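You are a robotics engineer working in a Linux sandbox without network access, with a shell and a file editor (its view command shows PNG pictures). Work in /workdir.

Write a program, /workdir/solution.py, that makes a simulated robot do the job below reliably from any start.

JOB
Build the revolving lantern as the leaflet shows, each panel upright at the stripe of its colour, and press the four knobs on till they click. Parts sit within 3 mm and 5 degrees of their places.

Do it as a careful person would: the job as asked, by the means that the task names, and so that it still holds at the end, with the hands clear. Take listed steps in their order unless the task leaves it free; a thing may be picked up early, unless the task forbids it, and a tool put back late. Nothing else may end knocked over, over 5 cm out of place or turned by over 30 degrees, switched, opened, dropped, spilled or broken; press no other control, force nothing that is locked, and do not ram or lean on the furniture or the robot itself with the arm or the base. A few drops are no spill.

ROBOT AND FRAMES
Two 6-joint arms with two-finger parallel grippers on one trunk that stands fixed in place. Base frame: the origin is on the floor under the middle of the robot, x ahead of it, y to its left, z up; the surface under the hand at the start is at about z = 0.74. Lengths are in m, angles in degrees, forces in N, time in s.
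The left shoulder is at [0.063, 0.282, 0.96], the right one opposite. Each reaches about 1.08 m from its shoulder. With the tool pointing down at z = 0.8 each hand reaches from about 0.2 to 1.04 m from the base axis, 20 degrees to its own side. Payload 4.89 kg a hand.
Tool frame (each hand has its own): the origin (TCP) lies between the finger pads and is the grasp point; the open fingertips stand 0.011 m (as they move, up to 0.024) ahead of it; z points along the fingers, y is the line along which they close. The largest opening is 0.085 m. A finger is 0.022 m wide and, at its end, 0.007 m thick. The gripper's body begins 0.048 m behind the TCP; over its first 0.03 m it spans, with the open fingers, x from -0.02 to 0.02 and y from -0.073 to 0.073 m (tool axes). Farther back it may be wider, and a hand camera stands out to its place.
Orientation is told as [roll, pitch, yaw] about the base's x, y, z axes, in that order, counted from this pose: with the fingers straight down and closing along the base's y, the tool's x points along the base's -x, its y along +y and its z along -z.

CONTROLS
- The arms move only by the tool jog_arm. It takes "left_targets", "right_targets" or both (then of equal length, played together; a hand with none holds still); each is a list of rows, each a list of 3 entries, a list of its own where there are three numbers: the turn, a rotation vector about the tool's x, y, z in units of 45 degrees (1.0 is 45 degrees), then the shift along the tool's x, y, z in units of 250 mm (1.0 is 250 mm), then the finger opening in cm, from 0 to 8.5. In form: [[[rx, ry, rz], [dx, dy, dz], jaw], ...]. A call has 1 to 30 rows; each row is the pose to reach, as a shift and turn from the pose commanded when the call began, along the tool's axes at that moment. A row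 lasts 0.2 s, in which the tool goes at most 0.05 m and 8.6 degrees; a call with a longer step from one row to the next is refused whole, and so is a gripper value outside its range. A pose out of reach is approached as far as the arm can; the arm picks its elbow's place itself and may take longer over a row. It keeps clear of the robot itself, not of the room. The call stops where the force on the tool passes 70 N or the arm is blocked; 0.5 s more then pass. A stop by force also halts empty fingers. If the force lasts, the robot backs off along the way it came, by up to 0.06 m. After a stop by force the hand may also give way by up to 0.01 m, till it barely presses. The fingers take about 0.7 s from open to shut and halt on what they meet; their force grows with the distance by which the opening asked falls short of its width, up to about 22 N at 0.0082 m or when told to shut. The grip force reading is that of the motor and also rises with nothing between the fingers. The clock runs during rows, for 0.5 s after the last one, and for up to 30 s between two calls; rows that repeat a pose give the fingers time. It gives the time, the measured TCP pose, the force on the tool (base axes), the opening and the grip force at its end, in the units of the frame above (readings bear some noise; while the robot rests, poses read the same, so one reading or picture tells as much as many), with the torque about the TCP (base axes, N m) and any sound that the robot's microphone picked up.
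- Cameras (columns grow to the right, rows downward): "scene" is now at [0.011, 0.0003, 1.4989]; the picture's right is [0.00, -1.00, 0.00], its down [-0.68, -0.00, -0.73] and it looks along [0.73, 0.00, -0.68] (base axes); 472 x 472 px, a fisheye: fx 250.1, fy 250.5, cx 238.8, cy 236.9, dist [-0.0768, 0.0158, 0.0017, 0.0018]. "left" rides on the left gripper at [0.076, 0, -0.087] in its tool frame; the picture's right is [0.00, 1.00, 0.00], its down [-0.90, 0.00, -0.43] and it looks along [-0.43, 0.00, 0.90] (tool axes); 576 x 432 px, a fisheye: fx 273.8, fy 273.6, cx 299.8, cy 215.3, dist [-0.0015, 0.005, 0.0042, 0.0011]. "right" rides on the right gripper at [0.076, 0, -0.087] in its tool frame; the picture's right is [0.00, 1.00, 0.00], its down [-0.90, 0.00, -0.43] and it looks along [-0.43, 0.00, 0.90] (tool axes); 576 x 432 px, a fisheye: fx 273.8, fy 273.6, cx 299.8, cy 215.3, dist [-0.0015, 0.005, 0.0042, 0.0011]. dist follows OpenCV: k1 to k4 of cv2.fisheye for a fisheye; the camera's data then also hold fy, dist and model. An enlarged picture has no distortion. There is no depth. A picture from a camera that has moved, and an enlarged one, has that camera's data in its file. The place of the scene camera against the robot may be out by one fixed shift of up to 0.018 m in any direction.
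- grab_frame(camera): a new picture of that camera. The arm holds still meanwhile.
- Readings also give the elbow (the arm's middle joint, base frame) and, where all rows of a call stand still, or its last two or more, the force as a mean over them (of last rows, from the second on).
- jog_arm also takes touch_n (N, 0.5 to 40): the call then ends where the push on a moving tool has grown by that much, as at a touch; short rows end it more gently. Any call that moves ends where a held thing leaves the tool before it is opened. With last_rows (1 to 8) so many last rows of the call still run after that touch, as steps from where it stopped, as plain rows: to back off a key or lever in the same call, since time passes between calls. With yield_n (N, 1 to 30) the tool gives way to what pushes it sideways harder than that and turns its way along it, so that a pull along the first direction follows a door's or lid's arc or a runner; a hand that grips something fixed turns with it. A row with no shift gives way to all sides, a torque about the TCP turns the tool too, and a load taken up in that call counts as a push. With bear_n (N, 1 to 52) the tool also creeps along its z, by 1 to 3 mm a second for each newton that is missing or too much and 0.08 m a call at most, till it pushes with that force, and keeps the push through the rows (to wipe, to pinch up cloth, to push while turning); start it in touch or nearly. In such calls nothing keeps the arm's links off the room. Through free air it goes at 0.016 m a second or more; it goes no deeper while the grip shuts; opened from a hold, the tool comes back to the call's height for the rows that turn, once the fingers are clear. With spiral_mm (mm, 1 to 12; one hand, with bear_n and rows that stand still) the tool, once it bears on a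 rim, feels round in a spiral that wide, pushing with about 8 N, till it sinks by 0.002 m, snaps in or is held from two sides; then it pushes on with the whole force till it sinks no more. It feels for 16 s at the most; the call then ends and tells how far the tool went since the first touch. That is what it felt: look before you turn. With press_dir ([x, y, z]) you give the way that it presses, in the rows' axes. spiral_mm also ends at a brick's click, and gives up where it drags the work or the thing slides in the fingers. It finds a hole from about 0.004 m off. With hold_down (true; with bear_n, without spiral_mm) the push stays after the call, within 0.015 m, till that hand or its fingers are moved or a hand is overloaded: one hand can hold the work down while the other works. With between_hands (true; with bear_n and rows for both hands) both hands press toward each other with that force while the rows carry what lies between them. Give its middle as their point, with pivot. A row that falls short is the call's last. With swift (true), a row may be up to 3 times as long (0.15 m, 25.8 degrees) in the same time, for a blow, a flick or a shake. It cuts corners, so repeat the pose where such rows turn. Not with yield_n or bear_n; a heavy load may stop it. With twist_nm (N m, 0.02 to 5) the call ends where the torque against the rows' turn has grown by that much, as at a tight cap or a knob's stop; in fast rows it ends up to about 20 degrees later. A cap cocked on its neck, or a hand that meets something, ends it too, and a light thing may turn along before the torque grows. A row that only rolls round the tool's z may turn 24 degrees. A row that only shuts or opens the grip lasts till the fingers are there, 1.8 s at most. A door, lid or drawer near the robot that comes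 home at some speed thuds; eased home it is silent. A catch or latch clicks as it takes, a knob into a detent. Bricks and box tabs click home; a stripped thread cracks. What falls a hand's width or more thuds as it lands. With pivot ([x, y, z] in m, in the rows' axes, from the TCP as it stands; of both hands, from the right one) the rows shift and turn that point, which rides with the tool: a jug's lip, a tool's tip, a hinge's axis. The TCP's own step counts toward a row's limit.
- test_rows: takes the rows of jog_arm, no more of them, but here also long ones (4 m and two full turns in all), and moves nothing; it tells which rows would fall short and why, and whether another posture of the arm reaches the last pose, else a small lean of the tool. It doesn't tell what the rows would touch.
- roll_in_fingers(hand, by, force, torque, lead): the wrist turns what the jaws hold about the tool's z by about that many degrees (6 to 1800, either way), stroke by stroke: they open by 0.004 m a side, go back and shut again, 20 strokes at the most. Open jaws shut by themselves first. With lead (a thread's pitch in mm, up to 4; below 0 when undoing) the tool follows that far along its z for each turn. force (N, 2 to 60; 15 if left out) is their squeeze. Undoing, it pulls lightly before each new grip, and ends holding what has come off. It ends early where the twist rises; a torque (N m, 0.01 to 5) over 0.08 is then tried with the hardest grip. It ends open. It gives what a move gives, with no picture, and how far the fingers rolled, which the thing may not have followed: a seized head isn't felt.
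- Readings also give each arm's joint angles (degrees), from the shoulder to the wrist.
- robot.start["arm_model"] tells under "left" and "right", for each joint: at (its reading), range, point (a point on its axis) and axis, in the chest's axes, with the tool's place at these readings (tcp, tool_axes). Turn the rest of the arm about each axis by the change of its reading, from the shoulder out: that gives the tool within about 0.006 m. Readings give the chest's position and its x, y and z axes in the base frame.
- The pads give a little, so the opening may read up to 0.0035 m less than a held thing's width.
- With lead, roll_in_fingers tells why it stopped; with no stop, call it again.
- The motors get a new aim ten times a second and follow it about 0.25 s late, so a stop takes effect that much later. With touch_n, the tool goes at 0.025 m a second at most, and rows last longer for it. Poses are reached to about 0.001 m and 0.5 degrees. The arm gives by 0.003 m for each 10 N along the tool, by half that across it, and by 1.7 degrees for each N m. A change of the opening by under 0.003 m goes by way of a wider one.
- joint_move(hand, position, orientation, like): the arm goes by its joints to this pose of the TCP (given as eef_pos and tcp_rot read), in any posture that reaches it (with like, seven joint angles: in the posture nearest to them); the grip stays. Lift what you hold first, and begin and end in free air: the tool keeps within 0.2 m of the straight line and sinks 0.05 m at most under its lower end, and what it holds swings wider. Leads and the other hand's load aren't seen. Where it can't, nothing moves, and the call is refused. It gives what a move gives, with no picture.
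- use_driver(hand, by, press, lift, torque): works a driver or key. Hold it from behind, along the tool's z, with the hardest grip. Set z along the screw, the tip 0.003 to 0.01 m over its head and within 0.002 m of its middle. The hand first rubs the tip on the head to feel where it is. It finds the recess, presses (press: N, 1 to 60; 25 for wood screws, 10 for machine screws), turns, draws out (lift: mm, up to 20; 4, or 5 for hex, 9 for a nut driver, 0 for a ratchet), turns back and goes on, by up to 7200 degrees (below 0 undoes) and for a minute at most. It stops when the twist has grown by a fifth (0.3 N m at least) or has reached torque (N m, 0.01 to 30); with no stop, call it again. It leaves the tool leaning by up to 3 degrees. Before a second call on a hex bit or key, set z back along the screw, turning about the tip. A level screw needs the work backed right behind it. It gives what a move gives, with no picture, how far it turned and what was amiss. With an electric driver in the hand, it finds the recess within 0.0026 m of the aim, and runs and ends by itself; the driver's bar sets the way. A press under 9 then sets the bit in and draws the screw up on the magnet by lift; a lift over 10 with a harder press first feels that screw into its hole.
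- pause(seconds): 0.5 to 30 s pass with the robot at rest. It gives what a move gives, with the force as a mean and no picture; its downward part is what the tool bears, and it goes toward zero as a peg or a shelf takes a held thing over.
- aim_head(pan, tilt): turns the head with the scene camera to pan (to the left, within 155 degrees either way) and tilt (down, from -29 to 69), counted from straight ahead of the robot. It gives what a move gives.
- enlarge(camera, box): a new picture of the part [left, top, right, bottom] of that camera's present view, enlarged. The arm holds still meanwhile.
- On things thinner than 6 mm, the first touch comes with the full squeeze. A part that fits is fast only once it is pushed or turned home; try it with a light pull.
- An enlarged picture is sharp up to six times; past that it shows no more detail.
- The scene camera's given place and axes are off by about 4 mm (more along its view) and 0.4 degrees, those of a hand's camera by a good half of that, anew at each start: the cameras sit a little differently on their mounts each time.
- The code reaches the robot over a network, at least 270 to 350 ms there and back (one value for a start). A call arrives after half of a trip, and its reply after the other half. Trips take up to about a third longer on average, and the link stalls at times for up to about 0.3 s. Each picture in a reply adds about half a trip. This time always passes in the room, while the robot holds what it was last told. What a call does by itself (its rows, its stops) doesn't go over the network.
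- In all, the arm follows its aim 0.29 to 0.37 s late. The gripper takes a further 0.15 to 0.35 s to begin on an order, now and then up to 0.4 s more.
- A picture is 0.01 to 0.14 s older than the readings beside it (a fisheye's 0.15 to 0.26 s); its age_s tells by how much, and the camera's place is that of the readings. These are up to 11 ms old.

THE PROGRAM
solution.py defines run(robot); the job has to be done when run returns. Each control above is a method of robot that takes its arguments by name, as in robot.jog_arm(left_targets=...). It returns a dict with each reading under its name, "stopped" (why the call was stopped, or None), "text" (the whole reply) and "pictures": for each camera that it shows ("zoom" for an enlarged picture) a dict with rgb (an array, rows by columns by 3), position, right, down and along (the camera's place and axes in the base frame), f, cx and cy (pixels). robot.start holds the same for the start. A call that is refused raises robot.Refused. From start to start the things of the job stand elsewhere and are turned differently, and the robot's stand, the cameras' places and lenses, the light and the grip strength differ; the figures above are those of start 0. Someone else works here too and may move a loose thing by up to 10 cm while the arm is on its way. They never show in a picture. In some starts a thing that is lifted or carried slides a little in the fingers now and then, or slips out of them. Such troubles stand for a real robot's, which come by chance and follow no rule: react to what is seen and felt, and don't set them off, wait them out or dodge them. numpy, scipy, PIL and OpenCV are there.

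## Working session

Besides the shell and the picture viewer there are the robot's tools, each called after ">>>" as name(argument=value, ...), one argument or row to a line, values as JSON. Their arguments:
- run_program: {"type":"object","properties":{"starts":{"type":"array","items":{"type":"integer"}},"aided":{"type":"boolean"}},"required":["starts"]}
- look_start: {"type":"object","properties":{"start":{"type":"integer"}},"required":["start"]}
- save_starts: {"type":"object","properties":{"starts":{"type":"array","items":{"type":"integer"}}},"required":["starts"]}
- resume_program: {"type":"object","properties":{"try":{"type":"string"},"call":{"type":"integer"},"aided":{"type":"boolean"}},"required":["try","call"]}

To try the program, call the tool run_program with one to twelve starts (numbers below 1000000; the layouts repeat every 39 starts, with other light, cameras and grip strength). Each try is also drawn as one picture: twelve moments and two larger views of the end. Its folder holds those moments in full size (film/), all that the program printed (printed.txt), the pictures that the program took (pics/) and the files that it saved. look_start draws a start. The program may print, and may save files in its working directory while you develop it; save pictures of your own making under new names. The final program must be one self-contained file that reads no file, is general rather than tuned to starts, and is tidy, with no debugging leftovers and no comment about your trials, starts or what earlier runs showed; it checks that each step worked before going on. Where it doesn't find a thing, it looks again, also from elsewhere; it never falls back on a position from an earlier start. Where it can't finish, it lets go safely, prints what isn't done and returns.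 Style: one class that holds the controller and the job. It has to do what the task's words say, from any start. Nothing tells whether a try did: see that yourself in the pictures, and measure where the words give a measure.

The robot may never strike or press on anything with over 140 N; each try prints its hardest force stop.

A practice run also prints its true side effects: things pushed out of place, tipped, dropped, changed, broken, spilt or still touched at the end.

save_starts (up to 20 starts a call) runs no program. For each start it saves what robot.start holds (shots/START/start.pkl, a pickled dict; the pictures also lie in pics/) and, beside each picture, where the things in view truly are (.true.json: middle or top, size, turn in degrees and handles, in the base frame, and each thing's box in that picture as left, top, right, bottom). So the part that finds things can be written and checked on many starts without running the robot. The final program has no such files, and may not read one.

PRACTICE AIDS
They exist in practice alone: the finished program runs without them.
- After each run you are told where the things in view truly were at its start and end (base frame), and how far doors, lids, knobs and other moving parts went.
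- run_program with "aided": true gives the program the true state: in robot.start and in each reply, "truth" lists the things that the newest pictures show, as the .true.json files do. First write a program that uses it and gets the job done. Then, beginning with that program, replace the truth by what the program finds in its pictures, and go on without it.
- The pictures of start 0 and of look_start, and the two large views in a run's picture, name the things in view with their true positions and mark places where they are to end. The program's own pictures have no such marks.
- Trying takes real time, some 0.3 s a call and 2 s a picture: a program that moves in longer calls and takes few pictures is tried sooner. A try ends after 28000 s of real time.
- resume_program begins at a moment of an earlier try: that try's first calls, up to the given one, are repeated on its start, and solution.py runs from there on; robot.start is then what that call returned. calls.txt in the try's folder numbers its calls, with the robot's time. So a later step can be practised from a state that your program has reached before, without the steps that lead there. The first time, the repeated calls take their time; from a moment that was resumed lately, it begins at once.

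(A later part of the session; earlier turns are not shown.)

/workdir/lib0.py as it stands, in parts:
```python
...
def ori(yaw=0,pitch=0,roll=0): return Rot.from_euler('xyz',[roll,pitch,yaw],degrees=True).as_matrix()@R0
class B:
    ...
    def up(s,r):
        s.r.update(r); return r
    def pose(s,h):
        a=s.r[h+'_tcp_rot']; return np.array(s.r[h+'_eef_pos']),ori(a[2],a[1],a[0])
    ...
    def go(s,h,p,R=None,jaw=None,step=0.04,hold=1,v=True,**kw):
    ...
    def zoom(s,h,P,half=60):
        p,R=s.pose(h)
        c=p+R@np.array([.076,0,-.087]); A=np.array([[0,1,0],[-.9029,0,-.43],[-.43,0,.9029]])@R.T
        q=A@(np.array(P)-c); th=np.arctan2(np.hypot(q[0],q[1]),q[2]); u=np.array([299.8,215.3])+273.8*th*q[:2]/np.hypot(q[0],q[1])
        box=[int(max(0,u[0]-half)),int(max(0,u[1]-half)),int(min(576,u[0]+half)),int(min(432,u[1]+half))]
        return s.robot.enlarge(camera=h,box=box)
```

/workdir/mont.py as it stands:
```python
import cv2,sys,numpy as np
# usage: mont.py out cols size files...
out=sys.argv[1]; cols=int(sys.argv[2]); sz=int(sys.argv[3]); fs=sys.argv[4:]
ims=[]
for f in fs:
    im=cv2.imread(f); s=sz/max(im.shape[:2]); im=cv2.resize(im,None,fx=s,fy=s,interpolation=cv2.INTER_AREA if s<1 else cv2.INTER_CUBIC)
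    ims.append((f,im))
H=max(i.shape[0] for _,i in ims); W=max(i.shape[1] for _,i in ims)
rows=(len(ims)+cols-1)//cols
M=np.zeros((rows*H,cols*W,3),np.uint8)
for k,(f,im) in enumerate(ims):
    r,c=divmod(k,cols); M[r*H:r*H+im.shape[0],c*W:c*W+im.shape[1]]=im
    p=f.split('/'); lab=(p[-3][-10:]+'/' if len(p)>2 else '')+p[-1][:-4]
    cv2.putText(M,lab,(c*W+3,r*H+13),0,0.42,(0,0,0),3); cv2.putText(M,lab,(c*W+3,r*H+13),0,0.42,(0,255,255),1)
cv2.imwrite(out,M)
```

```bash
cd /workdir; D=$(ls -d runs/* | tail -1); cat $D/printed.txt | cut -c1-330; ls $D/pics/*.png | xargs -n1 basename | tr '\n' ' '
```

```text
r t 2.5 p [0.7804, -0.0192, 0.9703] err [0.4 0.8 0.3] rot [0.0, 0.0, 0.0] F [0.7, -0.3, 0.4] T [-0.01, -0.01, 0.01] gap 0.0852 0.1 stop None []
time: 2.5
left_eef_pos: [0.539, 0.2977, 1.0382]
left_tcp_rot: [0.0, 0.0, 0.0]
left_ft_force: [-0.4, -1.1, -0.2]
left_wrist_torque: [-0.02, -0.01, 0.01]
left_finger_gap: 0.0854
left_grasp_force: 0.1
left_joint angles: [-1.4, -0.2, 0.0, 105.7, 105.5, 90.0, -1.4]
left_elbow: [0.0579, 0.4127, 1.3823]
right_eef_pos: [0.7804, -0.0192, 0.9703]
right_tcp_rot: [0.0, 0.0, 0.0]
right_ft_force: [0.7, -0.3, 0.4]
right_wrist_torque: [-0.01, -0.01, 0.01]
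right_finger_gap: 0.0852
right_grasp_force: 0.1
right_joint angles: [19.7, 49.3, 0.0, 44.3, 93.6, 90.0, 19.7]
right_elbow: [0.3606, -0.3042, 1.238]
right joints allow a turn about the tool's z of: [150.0, -190.0]
chest position: [0.0001, 0.0, 0.9601]
chest axes: [[1.0, 0.0001, 0.0], [-0.0001, 1.0, 0.0], [0.0, 0.0, 1.0]]
head pan, tilt: [0.2, 43.0]
['stopped', 'text', 'time', 'left_eef_pos', 'left_tcp_rot', 'left_ft_force', 'left_wrist_torque', 'left_finger_gap', 'left_grasp_force', 'left_joint angles', 'left_elbow', 'right_eef_pos', 'right_tcp_rot', 'right_ft_force', 'right_wrist_torque', 'right_finger_gap', 'right_grasp_force', 'right_joint angles', 'right_elbow', "right
r t 3.8 p [0.7806, -0.0206, 0.97] err [ 0.6 -0.6  0. ] rot [0.0, 0.0, 0.0] F [-0.6, -0.5, 0.3] T [-0.03, -0.03, 0.01] gap 0.0852 0.0 stop None []
r t 5.7 p [0.7806, -0.0206, 0.97] err None rot [0.0, 0.0, 0.0] F [-0.5, 0.1, 0.3] T [-0.03, 0.04, 0.0] gap 0.0852 0.0 stop None []
r t 9.8 p [0.789, 0.0296, 0.9698] err [-1.  -0.4 -0.2] rot [0.0, 0.0, 90.1] F [-0.2, 0.1, 0.8] T [-0.01, 0.01, 0.02] gap 0.0852 0.1 stop None []
r t 11.2 p [0.7904, 0.0299, 0.9692] err [ 0.4 -0.1 -0.8] rot [0.0, 0.0, 90.0] F [0.8, -0.6, -1.3] T [0.01, 0.0, 0.0] gap 0.0852 0.0 stop None []
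r t 15.3 p [0.7996, 0.0002, 0.9711] err [-0.4  0.2  1.1] rot [0.0, 0.0, -0.2] F [0.8, 0.0, -0.3] T [-0.01, -0.02, 0.02] gap 0.0852 0.0 stop None []
r t 16.7 p [0.7998, 0.0002, 0.9689] err [-0.2  0.2 -1.1] rot [0.0, 0.0, -0.1] F [-0.5, -0.2, 0.5] T [0.02, -0.02, 0.01] gap 0.0852 0.0 stop None []
r t 20.9 p [0.7904, -0.0301, 0.9716] err [ 0.4 -0.1  1.6] rot [-0.1, 0.1, -89.9] F [-0.2, -0.2, 0.0] T [0.0, 0.02, -0.01] gap 0.0852 0.1 stop None []
r t 22.2 p [0.7896, -0.0302, 0.9697] err [-0.4 -0.2 -0.3] rot [-0.1, 0.1, -89.9] F [-0.2, -0.4, -1.1] T [0.03, 0.0, 0.01] gap 0.0852 0.1 stop None []
r t 25.8 p [0.7654, -0.0074, 0.97] err [ 5.4 -7.4  0. ] rot [-0.1, 0.2, -154.6] F [0.1, -1.0, -0.9] T [-0.04, 0.0, -0.01] gap 0.0852 0.0 stop None []
r t 27.0 p [0.7654, -0.0075, 0.9699] err [ 5.4 -7.5 -0.1] rot [-0.1, 0.2, -154.5] F [-0.3, 0.2, 0.0] T [-0.01, -0.01, 0.0] gap 0.0852 0.1 stop None []
2.07 times; it has an f, cx and cy of its own
r t 30.5 p [0.7863, -0.3087, 0.9698] err [ 1.3 -0.7 -0.2] rot [0.0, 0.3, -90.0] F [0.6, 0.2, 0.3] T [-0.02, 0.03, 0.03] gap 0.0852 0.1 stop None []
r t 33.7 p [0.7841, -0.3074, 0.9694] err [-0.9  0.6 -0.6] rot [0.0, -0.1, -14.8] F [0.3, -0.1, 0.2] T [-0.04, 0.02, -0.02] gap 0.0852 0.0 stop None []
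r t 39.6 p [0.7858, -0.3085, 0.9701] err [ 0.8 -0.5  0.1] rot [0.0, -0.4, -175.1] F [0.7, -0.8, 0.3] T [0.0, -0.04, -0.01] gap 0.0852 0.1 stop None []
l t 44.4 p [0.9493, 0.4697, 0.9508] err [-0.7  0.7  0.8] rot [-0.1, -20.0, -0.1] F [-0.1, 0.5, -0.2] T [0.0, 0.0, 0.02] gap 0.0854 0.1 stop None []
l t 47.9 p [0.6404, 0.4285, 0.8004] err [ 0.4 -0.5  0.4] rot [0.2, -29.8, -0.2] F [0.4, -0.8, -0.5] T [0.02, -0.02, 0.02] gap 0.0854 0.0 stop None []
l t 50.5 p [0.6402, 0.4299, 0.9471] err [ 0.2  0.9 -2.9] rot [-0.1, -0.1, 0.2] F [-0.6, -1.1, -0.1] T [0.0, -0.02, 0.02] gap 0.0854 0.0 stop None []
l t 54.2 p [0.7794, 0.1669, 0.9519] err [-0.6 -0.1  1.9] rot [0.2, 0.0, -90.0] F [-0.1, 0.0, -0.5] T [-0.02, 0.01, 0.01] gap 0.0854 0.1 stop None []
000_left.png 000_right.png 000_scene.png 005_zoom.png 009_zoom.png 013_zoom.png 017_zoom.png 020_zoom.png 024_zoom.png 027_zoom.png 028_zoom.png 030_zoom.png 033_zoom.png 037_zoom.png 
```

```bash
cd /workdir; P=runs/004_start0/pics; python3 mont.py pics/m.png 3 576 $P/009_zoom.png $P/013_zoom.png $P/024_zoom.png $P/027_zoom.png $P/028_zoom.png $P/030_zoom.png $P/033_zoom.png $P/037_zoom.png $P/020_zoom.png
```

```text
(no output)
```

View /workdir/pics/m.png

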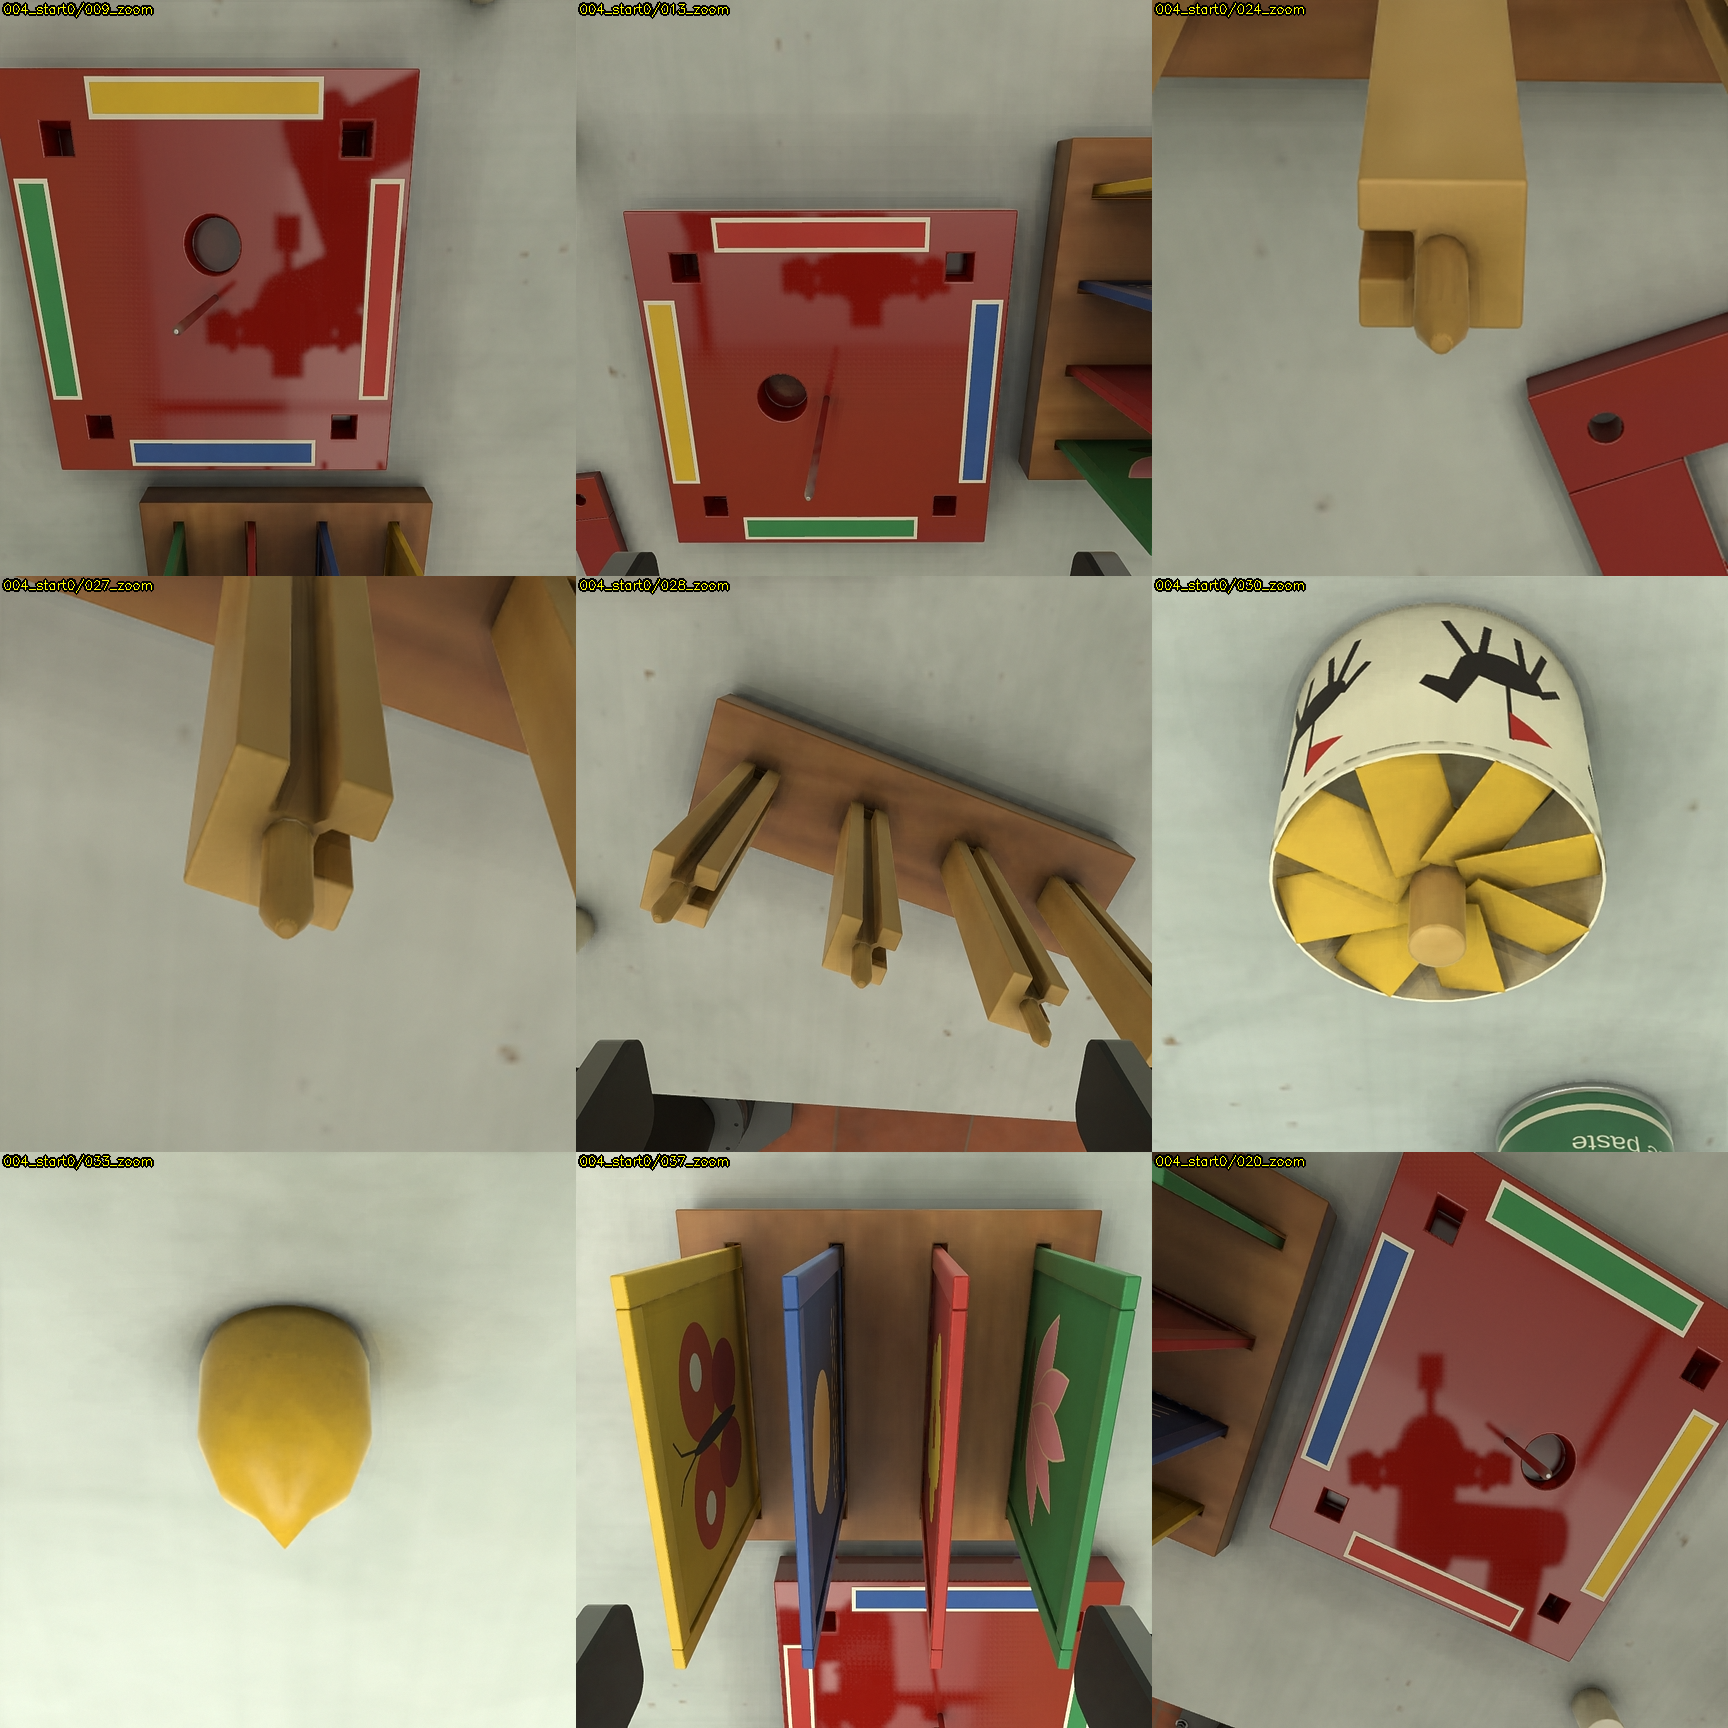

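```bash
cd /workdir; cat > vis0.py <<'EOF'
import json,cv2,numpy as np
from scipy.spatial.transform import Rotation as Rot
from scipy.optimize import least_squares
def load(f):
    d=json.load(open(f.replace('.png','.json'))); d['rgb']=cv2.imread(f)[:,:,::-1].copy()
    for k in('position','right','down','along'): d[k]=np.array(d[k])
    return d
def axes(d):
    A=np.array([d['right'],d['down'],d['along']]); U,_,V=np.linalg.svd(A); return U@V
def cam(d,c=None):
    A=axes(d); p=d['position']
    if c is not None: p=p+A.T@c[:3]; A=Rot.from_rotvec(c[3:6]).as_matrix()@A
    return p,A
def proj(d,P,c=None):
    p,A=cam(d,c); q=(np.asarray(P)-p)@A.T
    f=d['f']*(1 if c is None or len(c)<7 else 1+c[6])
    return q[...,:2]/q[...,2:]*f+[d['cx'],d['cy']]
def ray(d,u,c=None):
    p,A=cam(d,c); u=np.asarray(u,float); q=np.concatenate([(u-[d['cx'],d['cy']])/d['f'],np.ones(u.shape[:-1]+(1,))],-1); return p,q@A
def onz(d,u,z,c=None):
    p,r=ray(d,u,c); return p+r*((z-p[2])/r[...,2:])
def rect(d,ctr,half,res,z,yaw=0,c=None):
    n=int(2*half/res); g=(np.arange(n)-n/2+.5)*res; X,Y=np.meshgrid(g,-g); cs,sn=np.cos(yaw),np.sin(yaw)
    P=np.stack([ctr[0]+cs*X-sn*Y,ctr[1]+sn*X+cs*Y,X*0+z],-1); u=proj(d,P,c).astype(np.float32)
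    return cv2.remap(d['rgb'],u[...,0],u[...,1],cv2.INTER_CUBIC)
EOF
cat > ba0.py <<'EOF'
from vis0 import *
from scipy.ndimage import map_coordinates
P='runs/004_start0/pics/'
D=[load(P+f'{k:03d}_zoom.png') for k in (5,9,13,17,20)]
for d in D: print(d['position'],d['along'],d['f'],d['cx'],d['cy'],d['age_s'])
def model(q):
    x,y,z,yaw,a,b,l,w=q; E=[]
    for k in range(4):
        R=Rot.from_euler('z',yaw+k*np.pi/2).as_matrix()
        for (aa,bb,ll,sg) in((a,b,l,1),(a+w,b-w,l-w,-1)):
            for t in np.linspace(-.9,.9,14):
                E.append((R@[aa,t*ll,0]+[x,y,z],R@[1,0,0]*sg)); E.append((R@[bb,t*ll,0]+[x,y,z],R@[-1,0,0]*sg))
            for t in np.linspace(.25,.75,4):
                E.append((R@[aa+t*(bb-aa),ll,0]+[x,y,z],R@[0,-1,0]*sg)); E.append((R@[aa+t*(bb-aa),-ll,0]+[x,y,z],R@[0,1,0]*sg))
    return np.array([e[0] for e in E]),np.array([e[1] for e in E])
for z in (0.765,):
    cv2.imwrite('pics/m.png',np.hstack([rect(d,(0.79,0),.11,.0005,z)[:,:,::-1] for d in D[1:]]))
EOF
python3 ba0.py
```

```text
[ 0.7045 -0.0213  1.0573] [ 4.299e-01  5.000e-04 -9.029e-01] 674.1 230.0 424.7 0.184
[ 0.7898 -0.0463  1.0565] [-3.000e-04  4.300e-01 -9.028e-01] 559.0 287.2 502.5 0.157
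[ 0.7236 -0.      1.0563] [ 0.4297 -0.0012 -0.903 ] 580.7 290.2 457.1 0.163
[0.7891 0.0447 1.0566] [-8.000e-04 -4.280e-01 -9.037e-01] 559.0 287.2 502.5 0.182
[0.8333 0.0243 1.0572] [-0.3862 -0.1814 -0.9044] 565.5 278.2 491.0 0.16
```

View /workdir/pics/m.png

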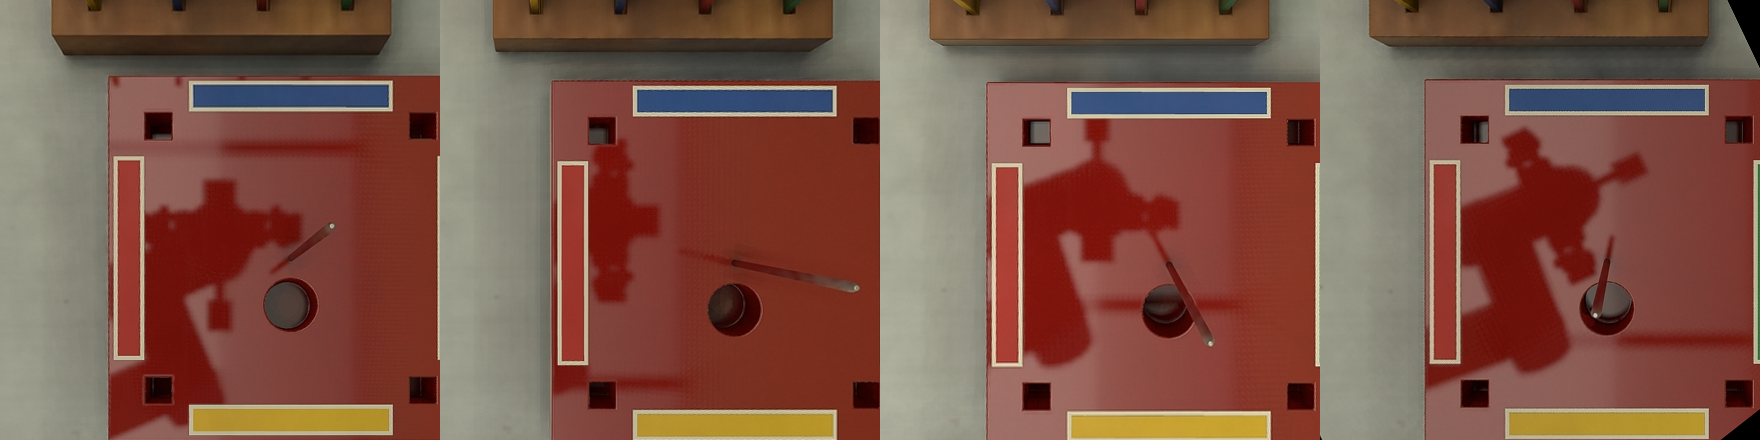

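```bash
cd /workdir; cat >> ba0.py <<'EOF'
def find(d,Pw,N,c,rng):
    g=cv2.GaussianBlur(d['rgb'].astype(np.float32).min(2),(0,0),0.6)
    u=proj(d,Pw,c); T=np.cross(N,[0,0,1]); t=proj(d,Pw+T*1e-4,c)-u; t/=np.linalg.norm(t,axis=1)[:,None]; n=np.stack([t[:,1],-t[:,0]],1)
    n*=np.sign(((proj(d,Pw+N*1e-4,c)-u)*n).sum(1))[:,None]
    s=np.arange(-rng,rng+.01,.25); pts=u[:,None]+s[None,:,None]*n[:,None]
    v=map_coordinates(g,[pts[...,1],pts[...,0]],order=3,cval=0); gr=np.gradient(v,axis=1); k=gr[:,1:-1].argmax(1)+1; i=np.arange(len(k))
    a,b,cc=gr[i,k-1],gr[i,k],gr[i,k+1]; off=s[k]+.25*(a-cc)/(2*(a-2*b+cc)-1e-9)
    ok=(b>4)&(u.min(1)>rng+2)&(u.max(1)<574-rng)
    return u+off[:,None]*n,n,ok
q=np.array([.8255,-.02,.765,0,.0735,.0885,.0505,.0022]); c=np.zeros(7)
for mode in (6,7):
  for rng in (8,6,3,2,1.5):
    Pw,N=model(q); F=[find(d,Pw,N,c,rng) for d in D]
    def res(x):
        Pw,_=model(x[:8]); cc=x[8:].copy()
        if mode==6: cc[6]=0
        return np.concatenate([((proj(d,Pw,cc)-u)*n).sum(1)[ok] for d,(u,n,ok) in zip(D,F)]+[x[8:11]/.002*.3,x[11:14]/.004*.3,x[14:]*10])
    r=least_squares(res,np.r_[q,c],loss='soft_l1',f_scale=.3,x_scale=1e-3); q,c=r.x[:8],r.x[8:]
  print(q.round(5),(c[:3]*1000).round(2),np.degrees(c[3:6]).round(3),c[6],np.median(abs(r.fun)),r.fun.std())
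  for d,(u,n,ok) in zip(D,F):
    e=((proj(d,model(q)[0],c)-u)*n).sum(1)[ok]; print(ok.sum(),np.linalg.lstsq(n[ok],e,rcond=None)[0].round(2),e.std().round(2))
  if mode==6: q6,c6=q.copy(),c.copy()
np.save('c0.npy',np.r_[q6,c6])
cv2.imwrite('pics/m.png',np.hstack([rect(d,q6[:2]+[-.04,.0],.06,.0002,q6[2],q6[3],c6)[:,:,::-1] for d in (D[1],D[3],D[4])]))
EOF
python3 ba0.py | tail -12
```

```text
[ 0.82471 -0.02038  0.89229  0.00662  0.07217  0.08724  0.05012  0.00199] [  -0.51   51.62 -111.31] [ 0.024 -0.255  0.289] 0.0 0.11883659807573108 0.5190887985547679
288 [-0.02  0.11] 0.18
288 [-0.12 -0.07] 0.17
288 [ 0.21 -0.23] 0.28
288 [0.   0.12] 0.16
288 [-0.05  0.03] 0.12
[ 0.8247  -0.02038  0.8941   0.00665  0.07215  0.08722  0.05011  0.00199] [  -0.52   52.27 -113.29] [ 0.046 -0.258  0.29 ] 0.0014221582975322412 0.11767189204694715 0.5262365029052178
288 [-0.02  0.11] 0.18
288 [-0.12 -0.07] 0.17
288 [ 0.19 -0.23] 0.27
288 [0.01 0.11] 0.16
288 [-0.05  0.03] 0.12
```

```bash
cd /workdir; cat >> lib0.py <<'EOF'
import builtins
_log=open('log.txt','w')
def print(*a): builtins.print(*a,file=_log,flush=True)
def look(b,h,P,yaw,pitch,dist,half,off=12):
    R=ori(yaw,pitch); a=np.radians(25.5-off); d=R@np.array([-np.sin(a),0,np.cos(a)])
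    p=np.array(P)-d*dist-R@np.array([.076,0,-.087])
    b.go(h,p,R,hold=2)
    b.up(b.robot.pause(seconds=.5))
    return b.zoom(h,P,half)
EOF
cat lib0.py > solution.py; cat >> solution.py <<'EOF'
def run(robot):
    b=B(robot); C=[0.8247,-0.0204,0.765]
    for yaw,pitch in ((0,0),(90,15),(-90,15),(0,-30),(70,-35)):
        look(b,'right',C,yaw,pitch,0.33,100)
    look(b,'right',[0.8247,-0.0204,0.82],20,-45,0.26,80)
    look(b,'right',[0.705,-0.151,0.76],20,-50,0.19,48)
    b.go('right',[0.65,-0.25,1.0],ori(0))
    b.go('right',[0.65,-0.35,1.0],ori(0))
    b.go('left',[0.65,0.1,1.05],ori(0))
    for yaw,pitch in ((0,0),(90,15),(-90,15),(0,-30),(-60,-30)):
        look(b,'left',C,yaw,pitch,0.33,100)
    b.go('left',[0.65,0.2,1.05],ori(-30))
    b.go('right',[0.799,-0.258,0.97],ori(-15),jaw=3.5)
    b.go('right',[0.799,-0.258,0.893],ori(-15))
    b.zoom('right',[0.799,-0.258,0.87],70)
    b.go('right',[0.799,-0.258,0.893],ori(-15),jaw=0,hold=5)
    b.zoom('right',[0.799,-0.258,0.87],70)
    b.go('right',[0.799,-0.258,0.93],ori(-15),step=0.005)
    b.go('right',[0.799,-0.258,1.1],ori(-15))
    b.go('right',[0.6,-0.15,1.1],ori(0))
    b.zoom('right',[0.6,-0.15,1.04],70)
    look(b,'left',[0.6,-0.15,1.13],-90,-76,0.36,170)
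    b.zoom('left',[0.6,-0.15,0.98],48); b.zoom('left',[0.6,-0.15,1.11],48)
    b.go('right',[0.6,-0.15,1.1],ori(90))
    b.zoom('left',[0.6,-0.15,1.13],170)
    b.zoom('left',[0.6,-0.15,0.98],48); b.zoom('left',[0.6,-0.15,1.11],48)
    b.go('right',[0.6,-0.15,1.1],ori(-15))
    b.go('left',[0.6,0.3,1.05],ori(0))
    b.go('right',[0.799,-0.258,0.95],ori(-15))
    b.go('right',[0.799,-0.258,0.92],ori(-15))
    b.go('right',[0.799,-0.258,0.89],ori(-15),step=0.005,touch_n=5)
    b.go('right',b.pose('right')[0],ori(-15),jaw=3.5,hold=4)
    b.go('right',[0.799,-0.258,1.0],ori(-15))
    b.go('right',[0.6,-0.15,1.1],ori(90),jaw=8.5)
    look(b,'left',[0.6,-0.15,1.13],-90,-76,0.36,100)
    b.go('right',[0.6,-0.15,1.1],ori(90),jaw=0,hold=5)
    b.zoom('left',[0.6,-0.15,1.13],100)
    b.zoom('right',[0.6,-0.15,1.1],100)
EOF
```

```text
(no output)
```

>>> run_program(
  starts=[0],
)

```text
start 0: the program ran to its end; ended at 127 s after 72 calls; force stops 0; side effects: none; picture: runs/005_start0/film.png
truly, at the start (base frame, m): stub candle middle [0.705, -0.151, 0.759], turned 117.0 degrees; picture drum middle [1.027, 0.469, 0.784], turned 104.0 degrees; grooved post middle [0.799, -0.258, 0.836], turned -105.0 degrees; grooved post middle [0.785, -0.308, 0.836], turned -105.0 degrees; grooved post middle [0.771, -0.358, 0.836], turned -105.0 degrees; grooved post middle [0.757, -0.408, 0.836], turned -105.0 degrees; red blossom panel middle [0.808, 0.167, 0.813], turned -90.0 degrees; yellow butterfly panel middle [0.724, 0.166, 0.813], turned -90.0 degrees; green lotus panel middle [0.85, 0.167, 0.813], turned -90.0 degrees; blue moon panel middle [0.766, 0.167, 0.813], turned -90.0 degrees; top frame middle [0.969, -0.231, 0.744], turned -84.0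 degrees; corner knob middle [0.632, 0.235, 0.752], turned 111.0 degrees; corner knob middle [0.683, 0.429, 0.752], turned -81.0 degrees; corner knob middle [0.914, 0.31, 0.752], turned 56.0 degrees; corner knob middle [0.712, 0.293, 0.752], turned 76.0 degrees; post block middle [0.778, -0.333, 0.755], turned -105.0 degrees
truly, at the end (base frame, m): stub candle middle [0.705, -0.151, 0.759], turned 117.0 degrees; picture drum middle [1.027, 0.469, 0.784], turned 104.0 degrees; grooved post middle [0.799, -0.257, 0.836], turned -105.0 degrees; grooved post middle [0.785, -0.308, 0.836], turned -105.0 degrees; grooved post middle [0.771, -0.358, 0.836], turned -105.0 degrees; grooved post middle [0.757, -0.408, 0.836], turned -105.0 degrees; red blossom panel middle [0.808, 0.167, 0.813], turned -90.0 degrees; yellow butterfly panel middle [0.724, 0.166, 0.813], turned -90.0 degrees; green lotus panel middle [0.85, 0.167, 0.813], turned -90.0 degrees; blue moon panel middle [0.766, 0.167, 0.813], turned -90.0 degrees; top frame middle [0.969, -0.231, 0.744], turned -84.0 degrees; corner knob middle [0.632, 0.235, 0.752], turned 111.0 degrees; corner knob middle [0.683, 0.429, 0.752], turned -81.0 degrees; corner knob middle [0.914, 0.31, 0.752], turned 56.0 degrees; corner knob middle [0.712, 0.293, 0.752], turned 76.0 degrees; post block middle [0.778, -0.333, 0.755], turned -105.0 degrees
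```

```bash
cd /workdir; D=$(ls -d runs/* | tail -1); ls $D; cat $D/log.txt | cut -c1-170 | sed -n '15,40p'; ls $D/pics/*.png | xargs -n1 basename | tr '\n' ' '
```

```text
calls.txt
film
film.png
log.txt
pics
printed.txt
solution.py
l t 63.5 p [0.7657, 0.0822, 0.968] err [-0.1  0.5  1. ] rot [0.2, -30.1, -60.0] F [0.1, 0.8, -0.7] T [-0.03, -0.01, 0.01] gap 0.0854 0.1 stop None []
l t 67.9 p [0.65, 0.2005, 1.0485] err [ 0.   0.5 -1.5] rot [0.1, 0.1, -30.1] F [-0.6, -0.7, -0.1] T [0.03, 0.05, -0.01] gap 0.0854 0.1 stop None []
r t 70.1 p [0.7984, -0.259, 0.9679] err [-0.6 -1.  -2.1] rot [0.1, -0.3, -15.5] F [-0.1, -0.9, 0.2] T [-0.04, 0.01, 0.0] gap 0.0346 0.0 stop None []
r t 71.7 p [0.7995, -0.258, 0.892] err [ 0.5  0.  -1. ] rot [0.0, 0.1, -15.0] F [-0.1, 0.0, 0.6] T [-0.02, 0.0, -0.05] gap 0.0346 0.0 stop None []
r t 74.4 p [0.7992, -0.2578, 0.8936] err [0.2 0.2 0.6] rot [0.0, 0.0, -15.0] F [0.2, 0.3, -0.7] T [-0.01, 0.01, 0.03] gap 0.0179 22.0 stop None []
r t 77.7 p [0.7985, -0.2581, 0.9309] err [-0.5 -0.1  0.9] rot [0.0, 0.0, -15.0] F [-0.2, 0.8, -1.0] T [0.02, 0.01, 0.0] gap 0.0179 21.9 stop None []
r t 79.9 p [0.8005, -0.2591, 1.1019] err [ 1.5 -1.1  1.9] rot [0.0, 0.0, -15.0] F [0.6, 0.1, 0.3] T [0.01, -0.05, -0.01] gap 0.0179 21.6 stop None []
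r t 82.3 p [0.5984, -0.1515, 1.0991] err [-1.6 -1.5 -0.9] rot [0.0, -0.2, 0.1] F [0.2, -0.7, 0.6] T [-0.02, 0.01, -0.04] gap 0.0179 21.8 stop None []
l t 86.6 p [0.6003, 0.1069, 1.188] err [ 0.3 -0.3  2.2] rot [0.2, -76.2, -90.1] F [0.4, -0.4, 0.3] T [-0.02, -0.01, -0.05] gap 0.0854 0.0 stop None []
r t 93.2 p [0.6007, -0.149, 1.1004] err [0.7 1.  0.4] rot [0.0, -0.2, 90.2] F [0.5, -0.7, -1.0] T [0.01, 0.02, 0.01] gap 0.0179 21.7 stop None []
r t 98.9 p [0.5999, -0.1501, 1.1] err [-0.1 -0.1  0. ] rot [0.2, -0.1, -15.0] F [-0.3, -0.8, -0.8] T [0.01, 0.01, 0.01] gap 0.0179 22.2 stop None []
l t 103.1 p [0.6013, 0.3002, 1.0495] err [ 1.3  0.2 -0.5] rot [-0.1, 0.0, -0.1] F [-0.4, -0.2, 0.6] T [0.0, -0.02, 0.02] gap 0.0854 0.0 stop None []
r t 105.7 p [0.798, -0.2593, 0.947] err [-1.  -1.3 -3. ] rot [-0.3, 0.1, -14.9] F [0.1, 0.0, -0.2] T [0.02, 0.01, 0.03] gap 0.0179 21.4 stop None []
r t 107.0 p [0.7988, -0.2584, 0.9211] err [-0.2 -0.4  1.1] rot [0.2, 0.2, -15.4] F [-0.5, -0.4, -0.8] T [0.0, 0.02, 0.02] gap 0.0179 22.0 stop None []
r t 109.7 p [0.7994, -0.2576, 0.8931] err [0.4 0.4 3.1] rot [0.1, 0.2, -14.9] F [-0.2, 0.1, -0.4] T [-0.01, -0.03, -0.03] gap 0.0179 21.7 stop stopped in row 8 (right han
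r t 111.6 p [0.7995, -0.2576, 0.8931] err [0.1 0.  0. ] rot [0.1, 0.2, -14.9] F [0.7, -1.0, -0.7] T [0.01, 0.05, -0.01] gap 0.0351 0.0 stop None []
r t 113.4 p [0.799, -0.2597, 0.9992] err [ 0.  -1.7 -0.8] rot [-0.3, -0.2, -14.9] F [0.1, 0.2, 0.1] T [0.01, 0.01, 0.01] gap 0.0351 0.0 stop None []
r t 117.4 p [0.5993, -0.1484, 1.1013] err [-0.7  1.6  1.3] rot [-0.1, -0.1, 89.6] F [0.2, -0.8, -0.6] T [0.0, -0.02, -0.05] gap 0.085 0.0 stop None []
l t 121.8 p [0.5999, 0.1067, 1.1847] err [-0.1 -0.5 -1.1] rot [-0.3, -76.0, -89.8] F [0.3, 0.4, -0.2] T [-0.02, -0.02, 0.01] gap 0.0854 0.0 stop None []
r t 125.9 p [0.6006, -0.1496, 1.1001] err [0.6 0.4 0.1] rot [-0.1, -0.1, 90.1] F [0.3, 0.1, -0.1] T [-0.03, -0.02, -0.02] gap 0.0 17.7 stop None []
000_left.png 000_right.png 000_scene.png 003_zoom.png 007_zoom.png 011_zoom.png 015_zoom.png 019_zoom.png 022_zoom.png 026_zoom.png 034_zoom.png 038_zoom.png 041_zoom.png 045_zoom.png 049_zoom.png 054_zoom.png 056_zoom.png 061_zoom.png 065_zoom.png 066_zoom.png 067_zoom.png 070_zoom.png 071_zoom.png 072_zoom.png 087_zoom.png 089_zoom.png 090_zoom.png 
```

```bash
cd /workdir; P=runs/005_start0/pics; grep "row 8" runs/005_start0/log.txt | cut -c120-; python3 mont.py pics/m.png 4 440 $P/{022,026,056,061,065,066,067,070,071,087,089,090}_zoom.png
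```

```text
3] gap 0.0179 21.7 stop stopped in row 8 (right hand): the force on the tool changed by as much as was asked; the commanded pose now lies on the row's line, as far along as the tool got []
```

View /workdir/pics/m.png

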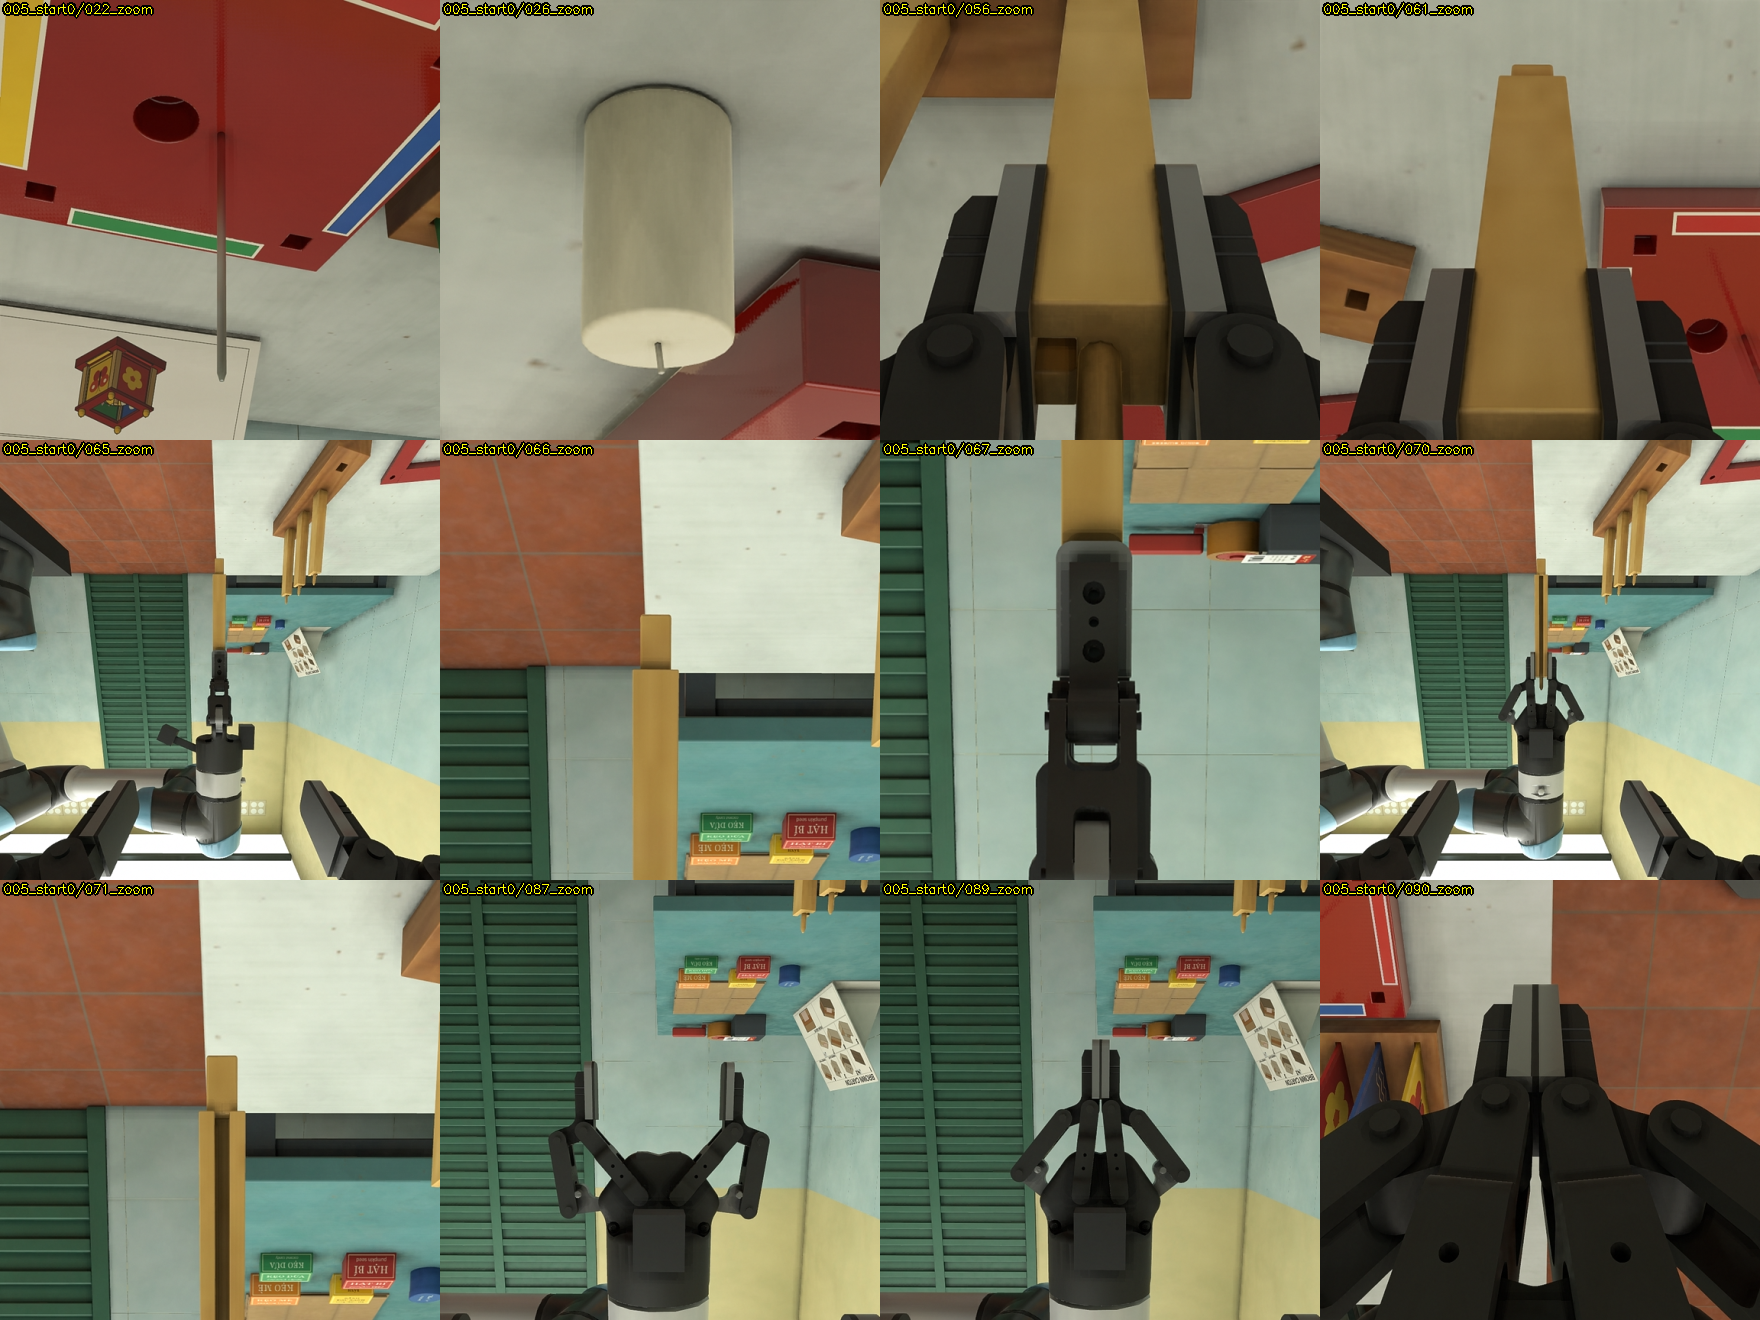

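```bash
cd /workdir; cat > ba1.py <<'EOF'
from vis0 import *
from scipy.ndimage import map_coordinates
src=open('ba0.py').read()
exec(src[src.index('def model'):src.index('for z in')]); exec(src[src.index('def find'):src.index('q=np.array')])
P='runs/005_start0/pics/'
out={}
for h,ks in (('right',(3,7,11,15,19)),('left',(34,38,41,45,49))):
  D=[load(P+f'{k:03d}_zoom.png') for k in ks]
  q=np.array([.8247,-.0204,.765,0.006,.072,.087,.05,.002]); c=np.zeros(6)
  for rng in (8,6,3,2,1.5):
    Pw,N=model(q); F=[find(d,Pw,N,c,rng) for d in D]
    def res(x):
        Pw,_=model(x[:8]); cc=x[8:].copy()
        return np.concatenate([((proj(d,Pw,cc)-u)*n).sum(1)[ok] for d,(u,n,ok) in zip(D,F)])
    r=least_squares(res,np.r_[q,c],loss='soft_l1',f_scale=.3,x_scale=1e-3); q,c=r.x[:8],r.x[8:]
  print(h,q.round(5),(c[:3]*1000).round(2),np.degrees(c[3:6]).round(3),np.median(abs(r.fun)))
  for d,(u,n,ok) in zip(D,F):
    e=((proj(d,model(q)[0],c)-u)*n).sum(1)[ok]; print('  ',ok.sum(),np.linalg.lstsq(n[ok],e,rcond=None)[0].round(2),e.std().round(2))
  out[h]=np.r_[q,c]
np.savez('c1.npz',**out)
EOF
python3 ba1.py
cat >> vis0.py <<'EOF'
def plane(d,c,o,ex,ey,xr,yr,res,grid=0.01):
    o,ex,ey=map(np.array,(o,ex,ey))
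    xs=np.arange(xr[0],xr[1],res); ys=np.arange(yr[1],yr[0],-res); X,Y=np.meshgrid(xs,ys)
    u=proj(d,o+X[...,None]*ex+Y[...,None]*ey,c).astype(np.float32)
    im=cv2.remap(d['rgb'],u[...,0],u[...,1],cv2.INTER_CUBIC)[:,:,::-1].copy(); ov=im.copy()
    for g in np.arange(np.ceil(xr[0]/grid),xr[1]/grid):
        k=int(round((g*grid-xr[0])/res)); cv2.line(ov,(k,0),(k,im.shape[0]),(255,255,0),1)
    for g in np.arange(np.ceil(yr[0]/grid),yr[1]/grid):
        k=int(round((yr[1]-g*grid)/res)); cv2.line(ov,(0,k),(im.shape[1],k),(255,255,0),1)
    im=cv2.addWeighted(im,.75,ov,.25,0)
    for g in np.arange(np.ceil(xr[0]/grid),xr[1]/grid):
        k=int(round((g*grid-xr[0])/res)); cv2.putText(im,f'{g*grid*1000:.0f}',(k-8,10),0,.33,(255,0,255),1)
    for g in np.arange(np.ceil(yr[0]/grid),yr[1]/grid):
        k=int(round((yr[1]-g*grid)/res)); cv2.putText(im,f'{g*grid*1000:.0f}',(0,k+3),0,.33,(255,0,255),1)
    return im
def hcat(ims):
    H=max(i.shape[0] for i in ims); return np.hstack([np.pad(i,((0,H-i.shape[0]),(0,4),(0,0))) for i in ims])
def vcat(ims):
    W=max(i.shape[1] for i in ims); return np.vstack([np.pad(i,((0,4),(0,W-i.shape[1]),(0,0))) for i in ims])
EOF
cat > g1.py <<'EOF'
from vis0 import *
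P='runs/005_start0/pics/'; C=np.load('c1.npz'); cl=C['left'][8:]; cr=C['right'][8:]; L=lambda k:load(P+f'{k:03d}_zoom.png')
X,Y,Z=np.eye(3)
a=plane(L(65),cl,[.6,-.15,1.1],X,Z,(-.13,.1),(-.16,.3),.0005,.02)
b=plane(L(87),cl,[.6,-.15,1.1],X,Z,(-.09,.09),(-.04,.19),.00025*1.0,.01)
c=plane(L(89),cl,[.6,-.15,1.1],X,Z,(-.0,.09),(-.04,.19),.00025,.01)
cv2.imwrite('pics/m.png',hcat([a,b,c]))
EOF
python3 g1.py
```

```text
right [ 0.82449 -0.02039  0.77077 -0.00284  0.07315  0.08843  0.05083  0.00202] [ 0.76  0.56 -6.03] [ 0.009  0.055 -0.163] 0.1405599442612334
   288 [0.46 0.03] 0.36
   288 [-0.17 -0.06] 0.18
   288 [-0.1   0.04] 0.16
   288 [-0.02  0.14] 0.22
   286 [-0.06 -0.14] 0.22
left [ 0.82564 -0.02014  0.76913  0.00083  0.07205  0.08714  0.05009  0.00201] [ 0.96 -1.22  0.72] [0.316 0.011 0.132] 0.12704521907375582
   288 [-0.21 -0.26] 0.29
   288 [-0.    0.08] 0.17
   288 [0.01 0.04] 0.1
   288 [0.   0.02] 0.19
   263 [0.26 0.04] 0.27
```

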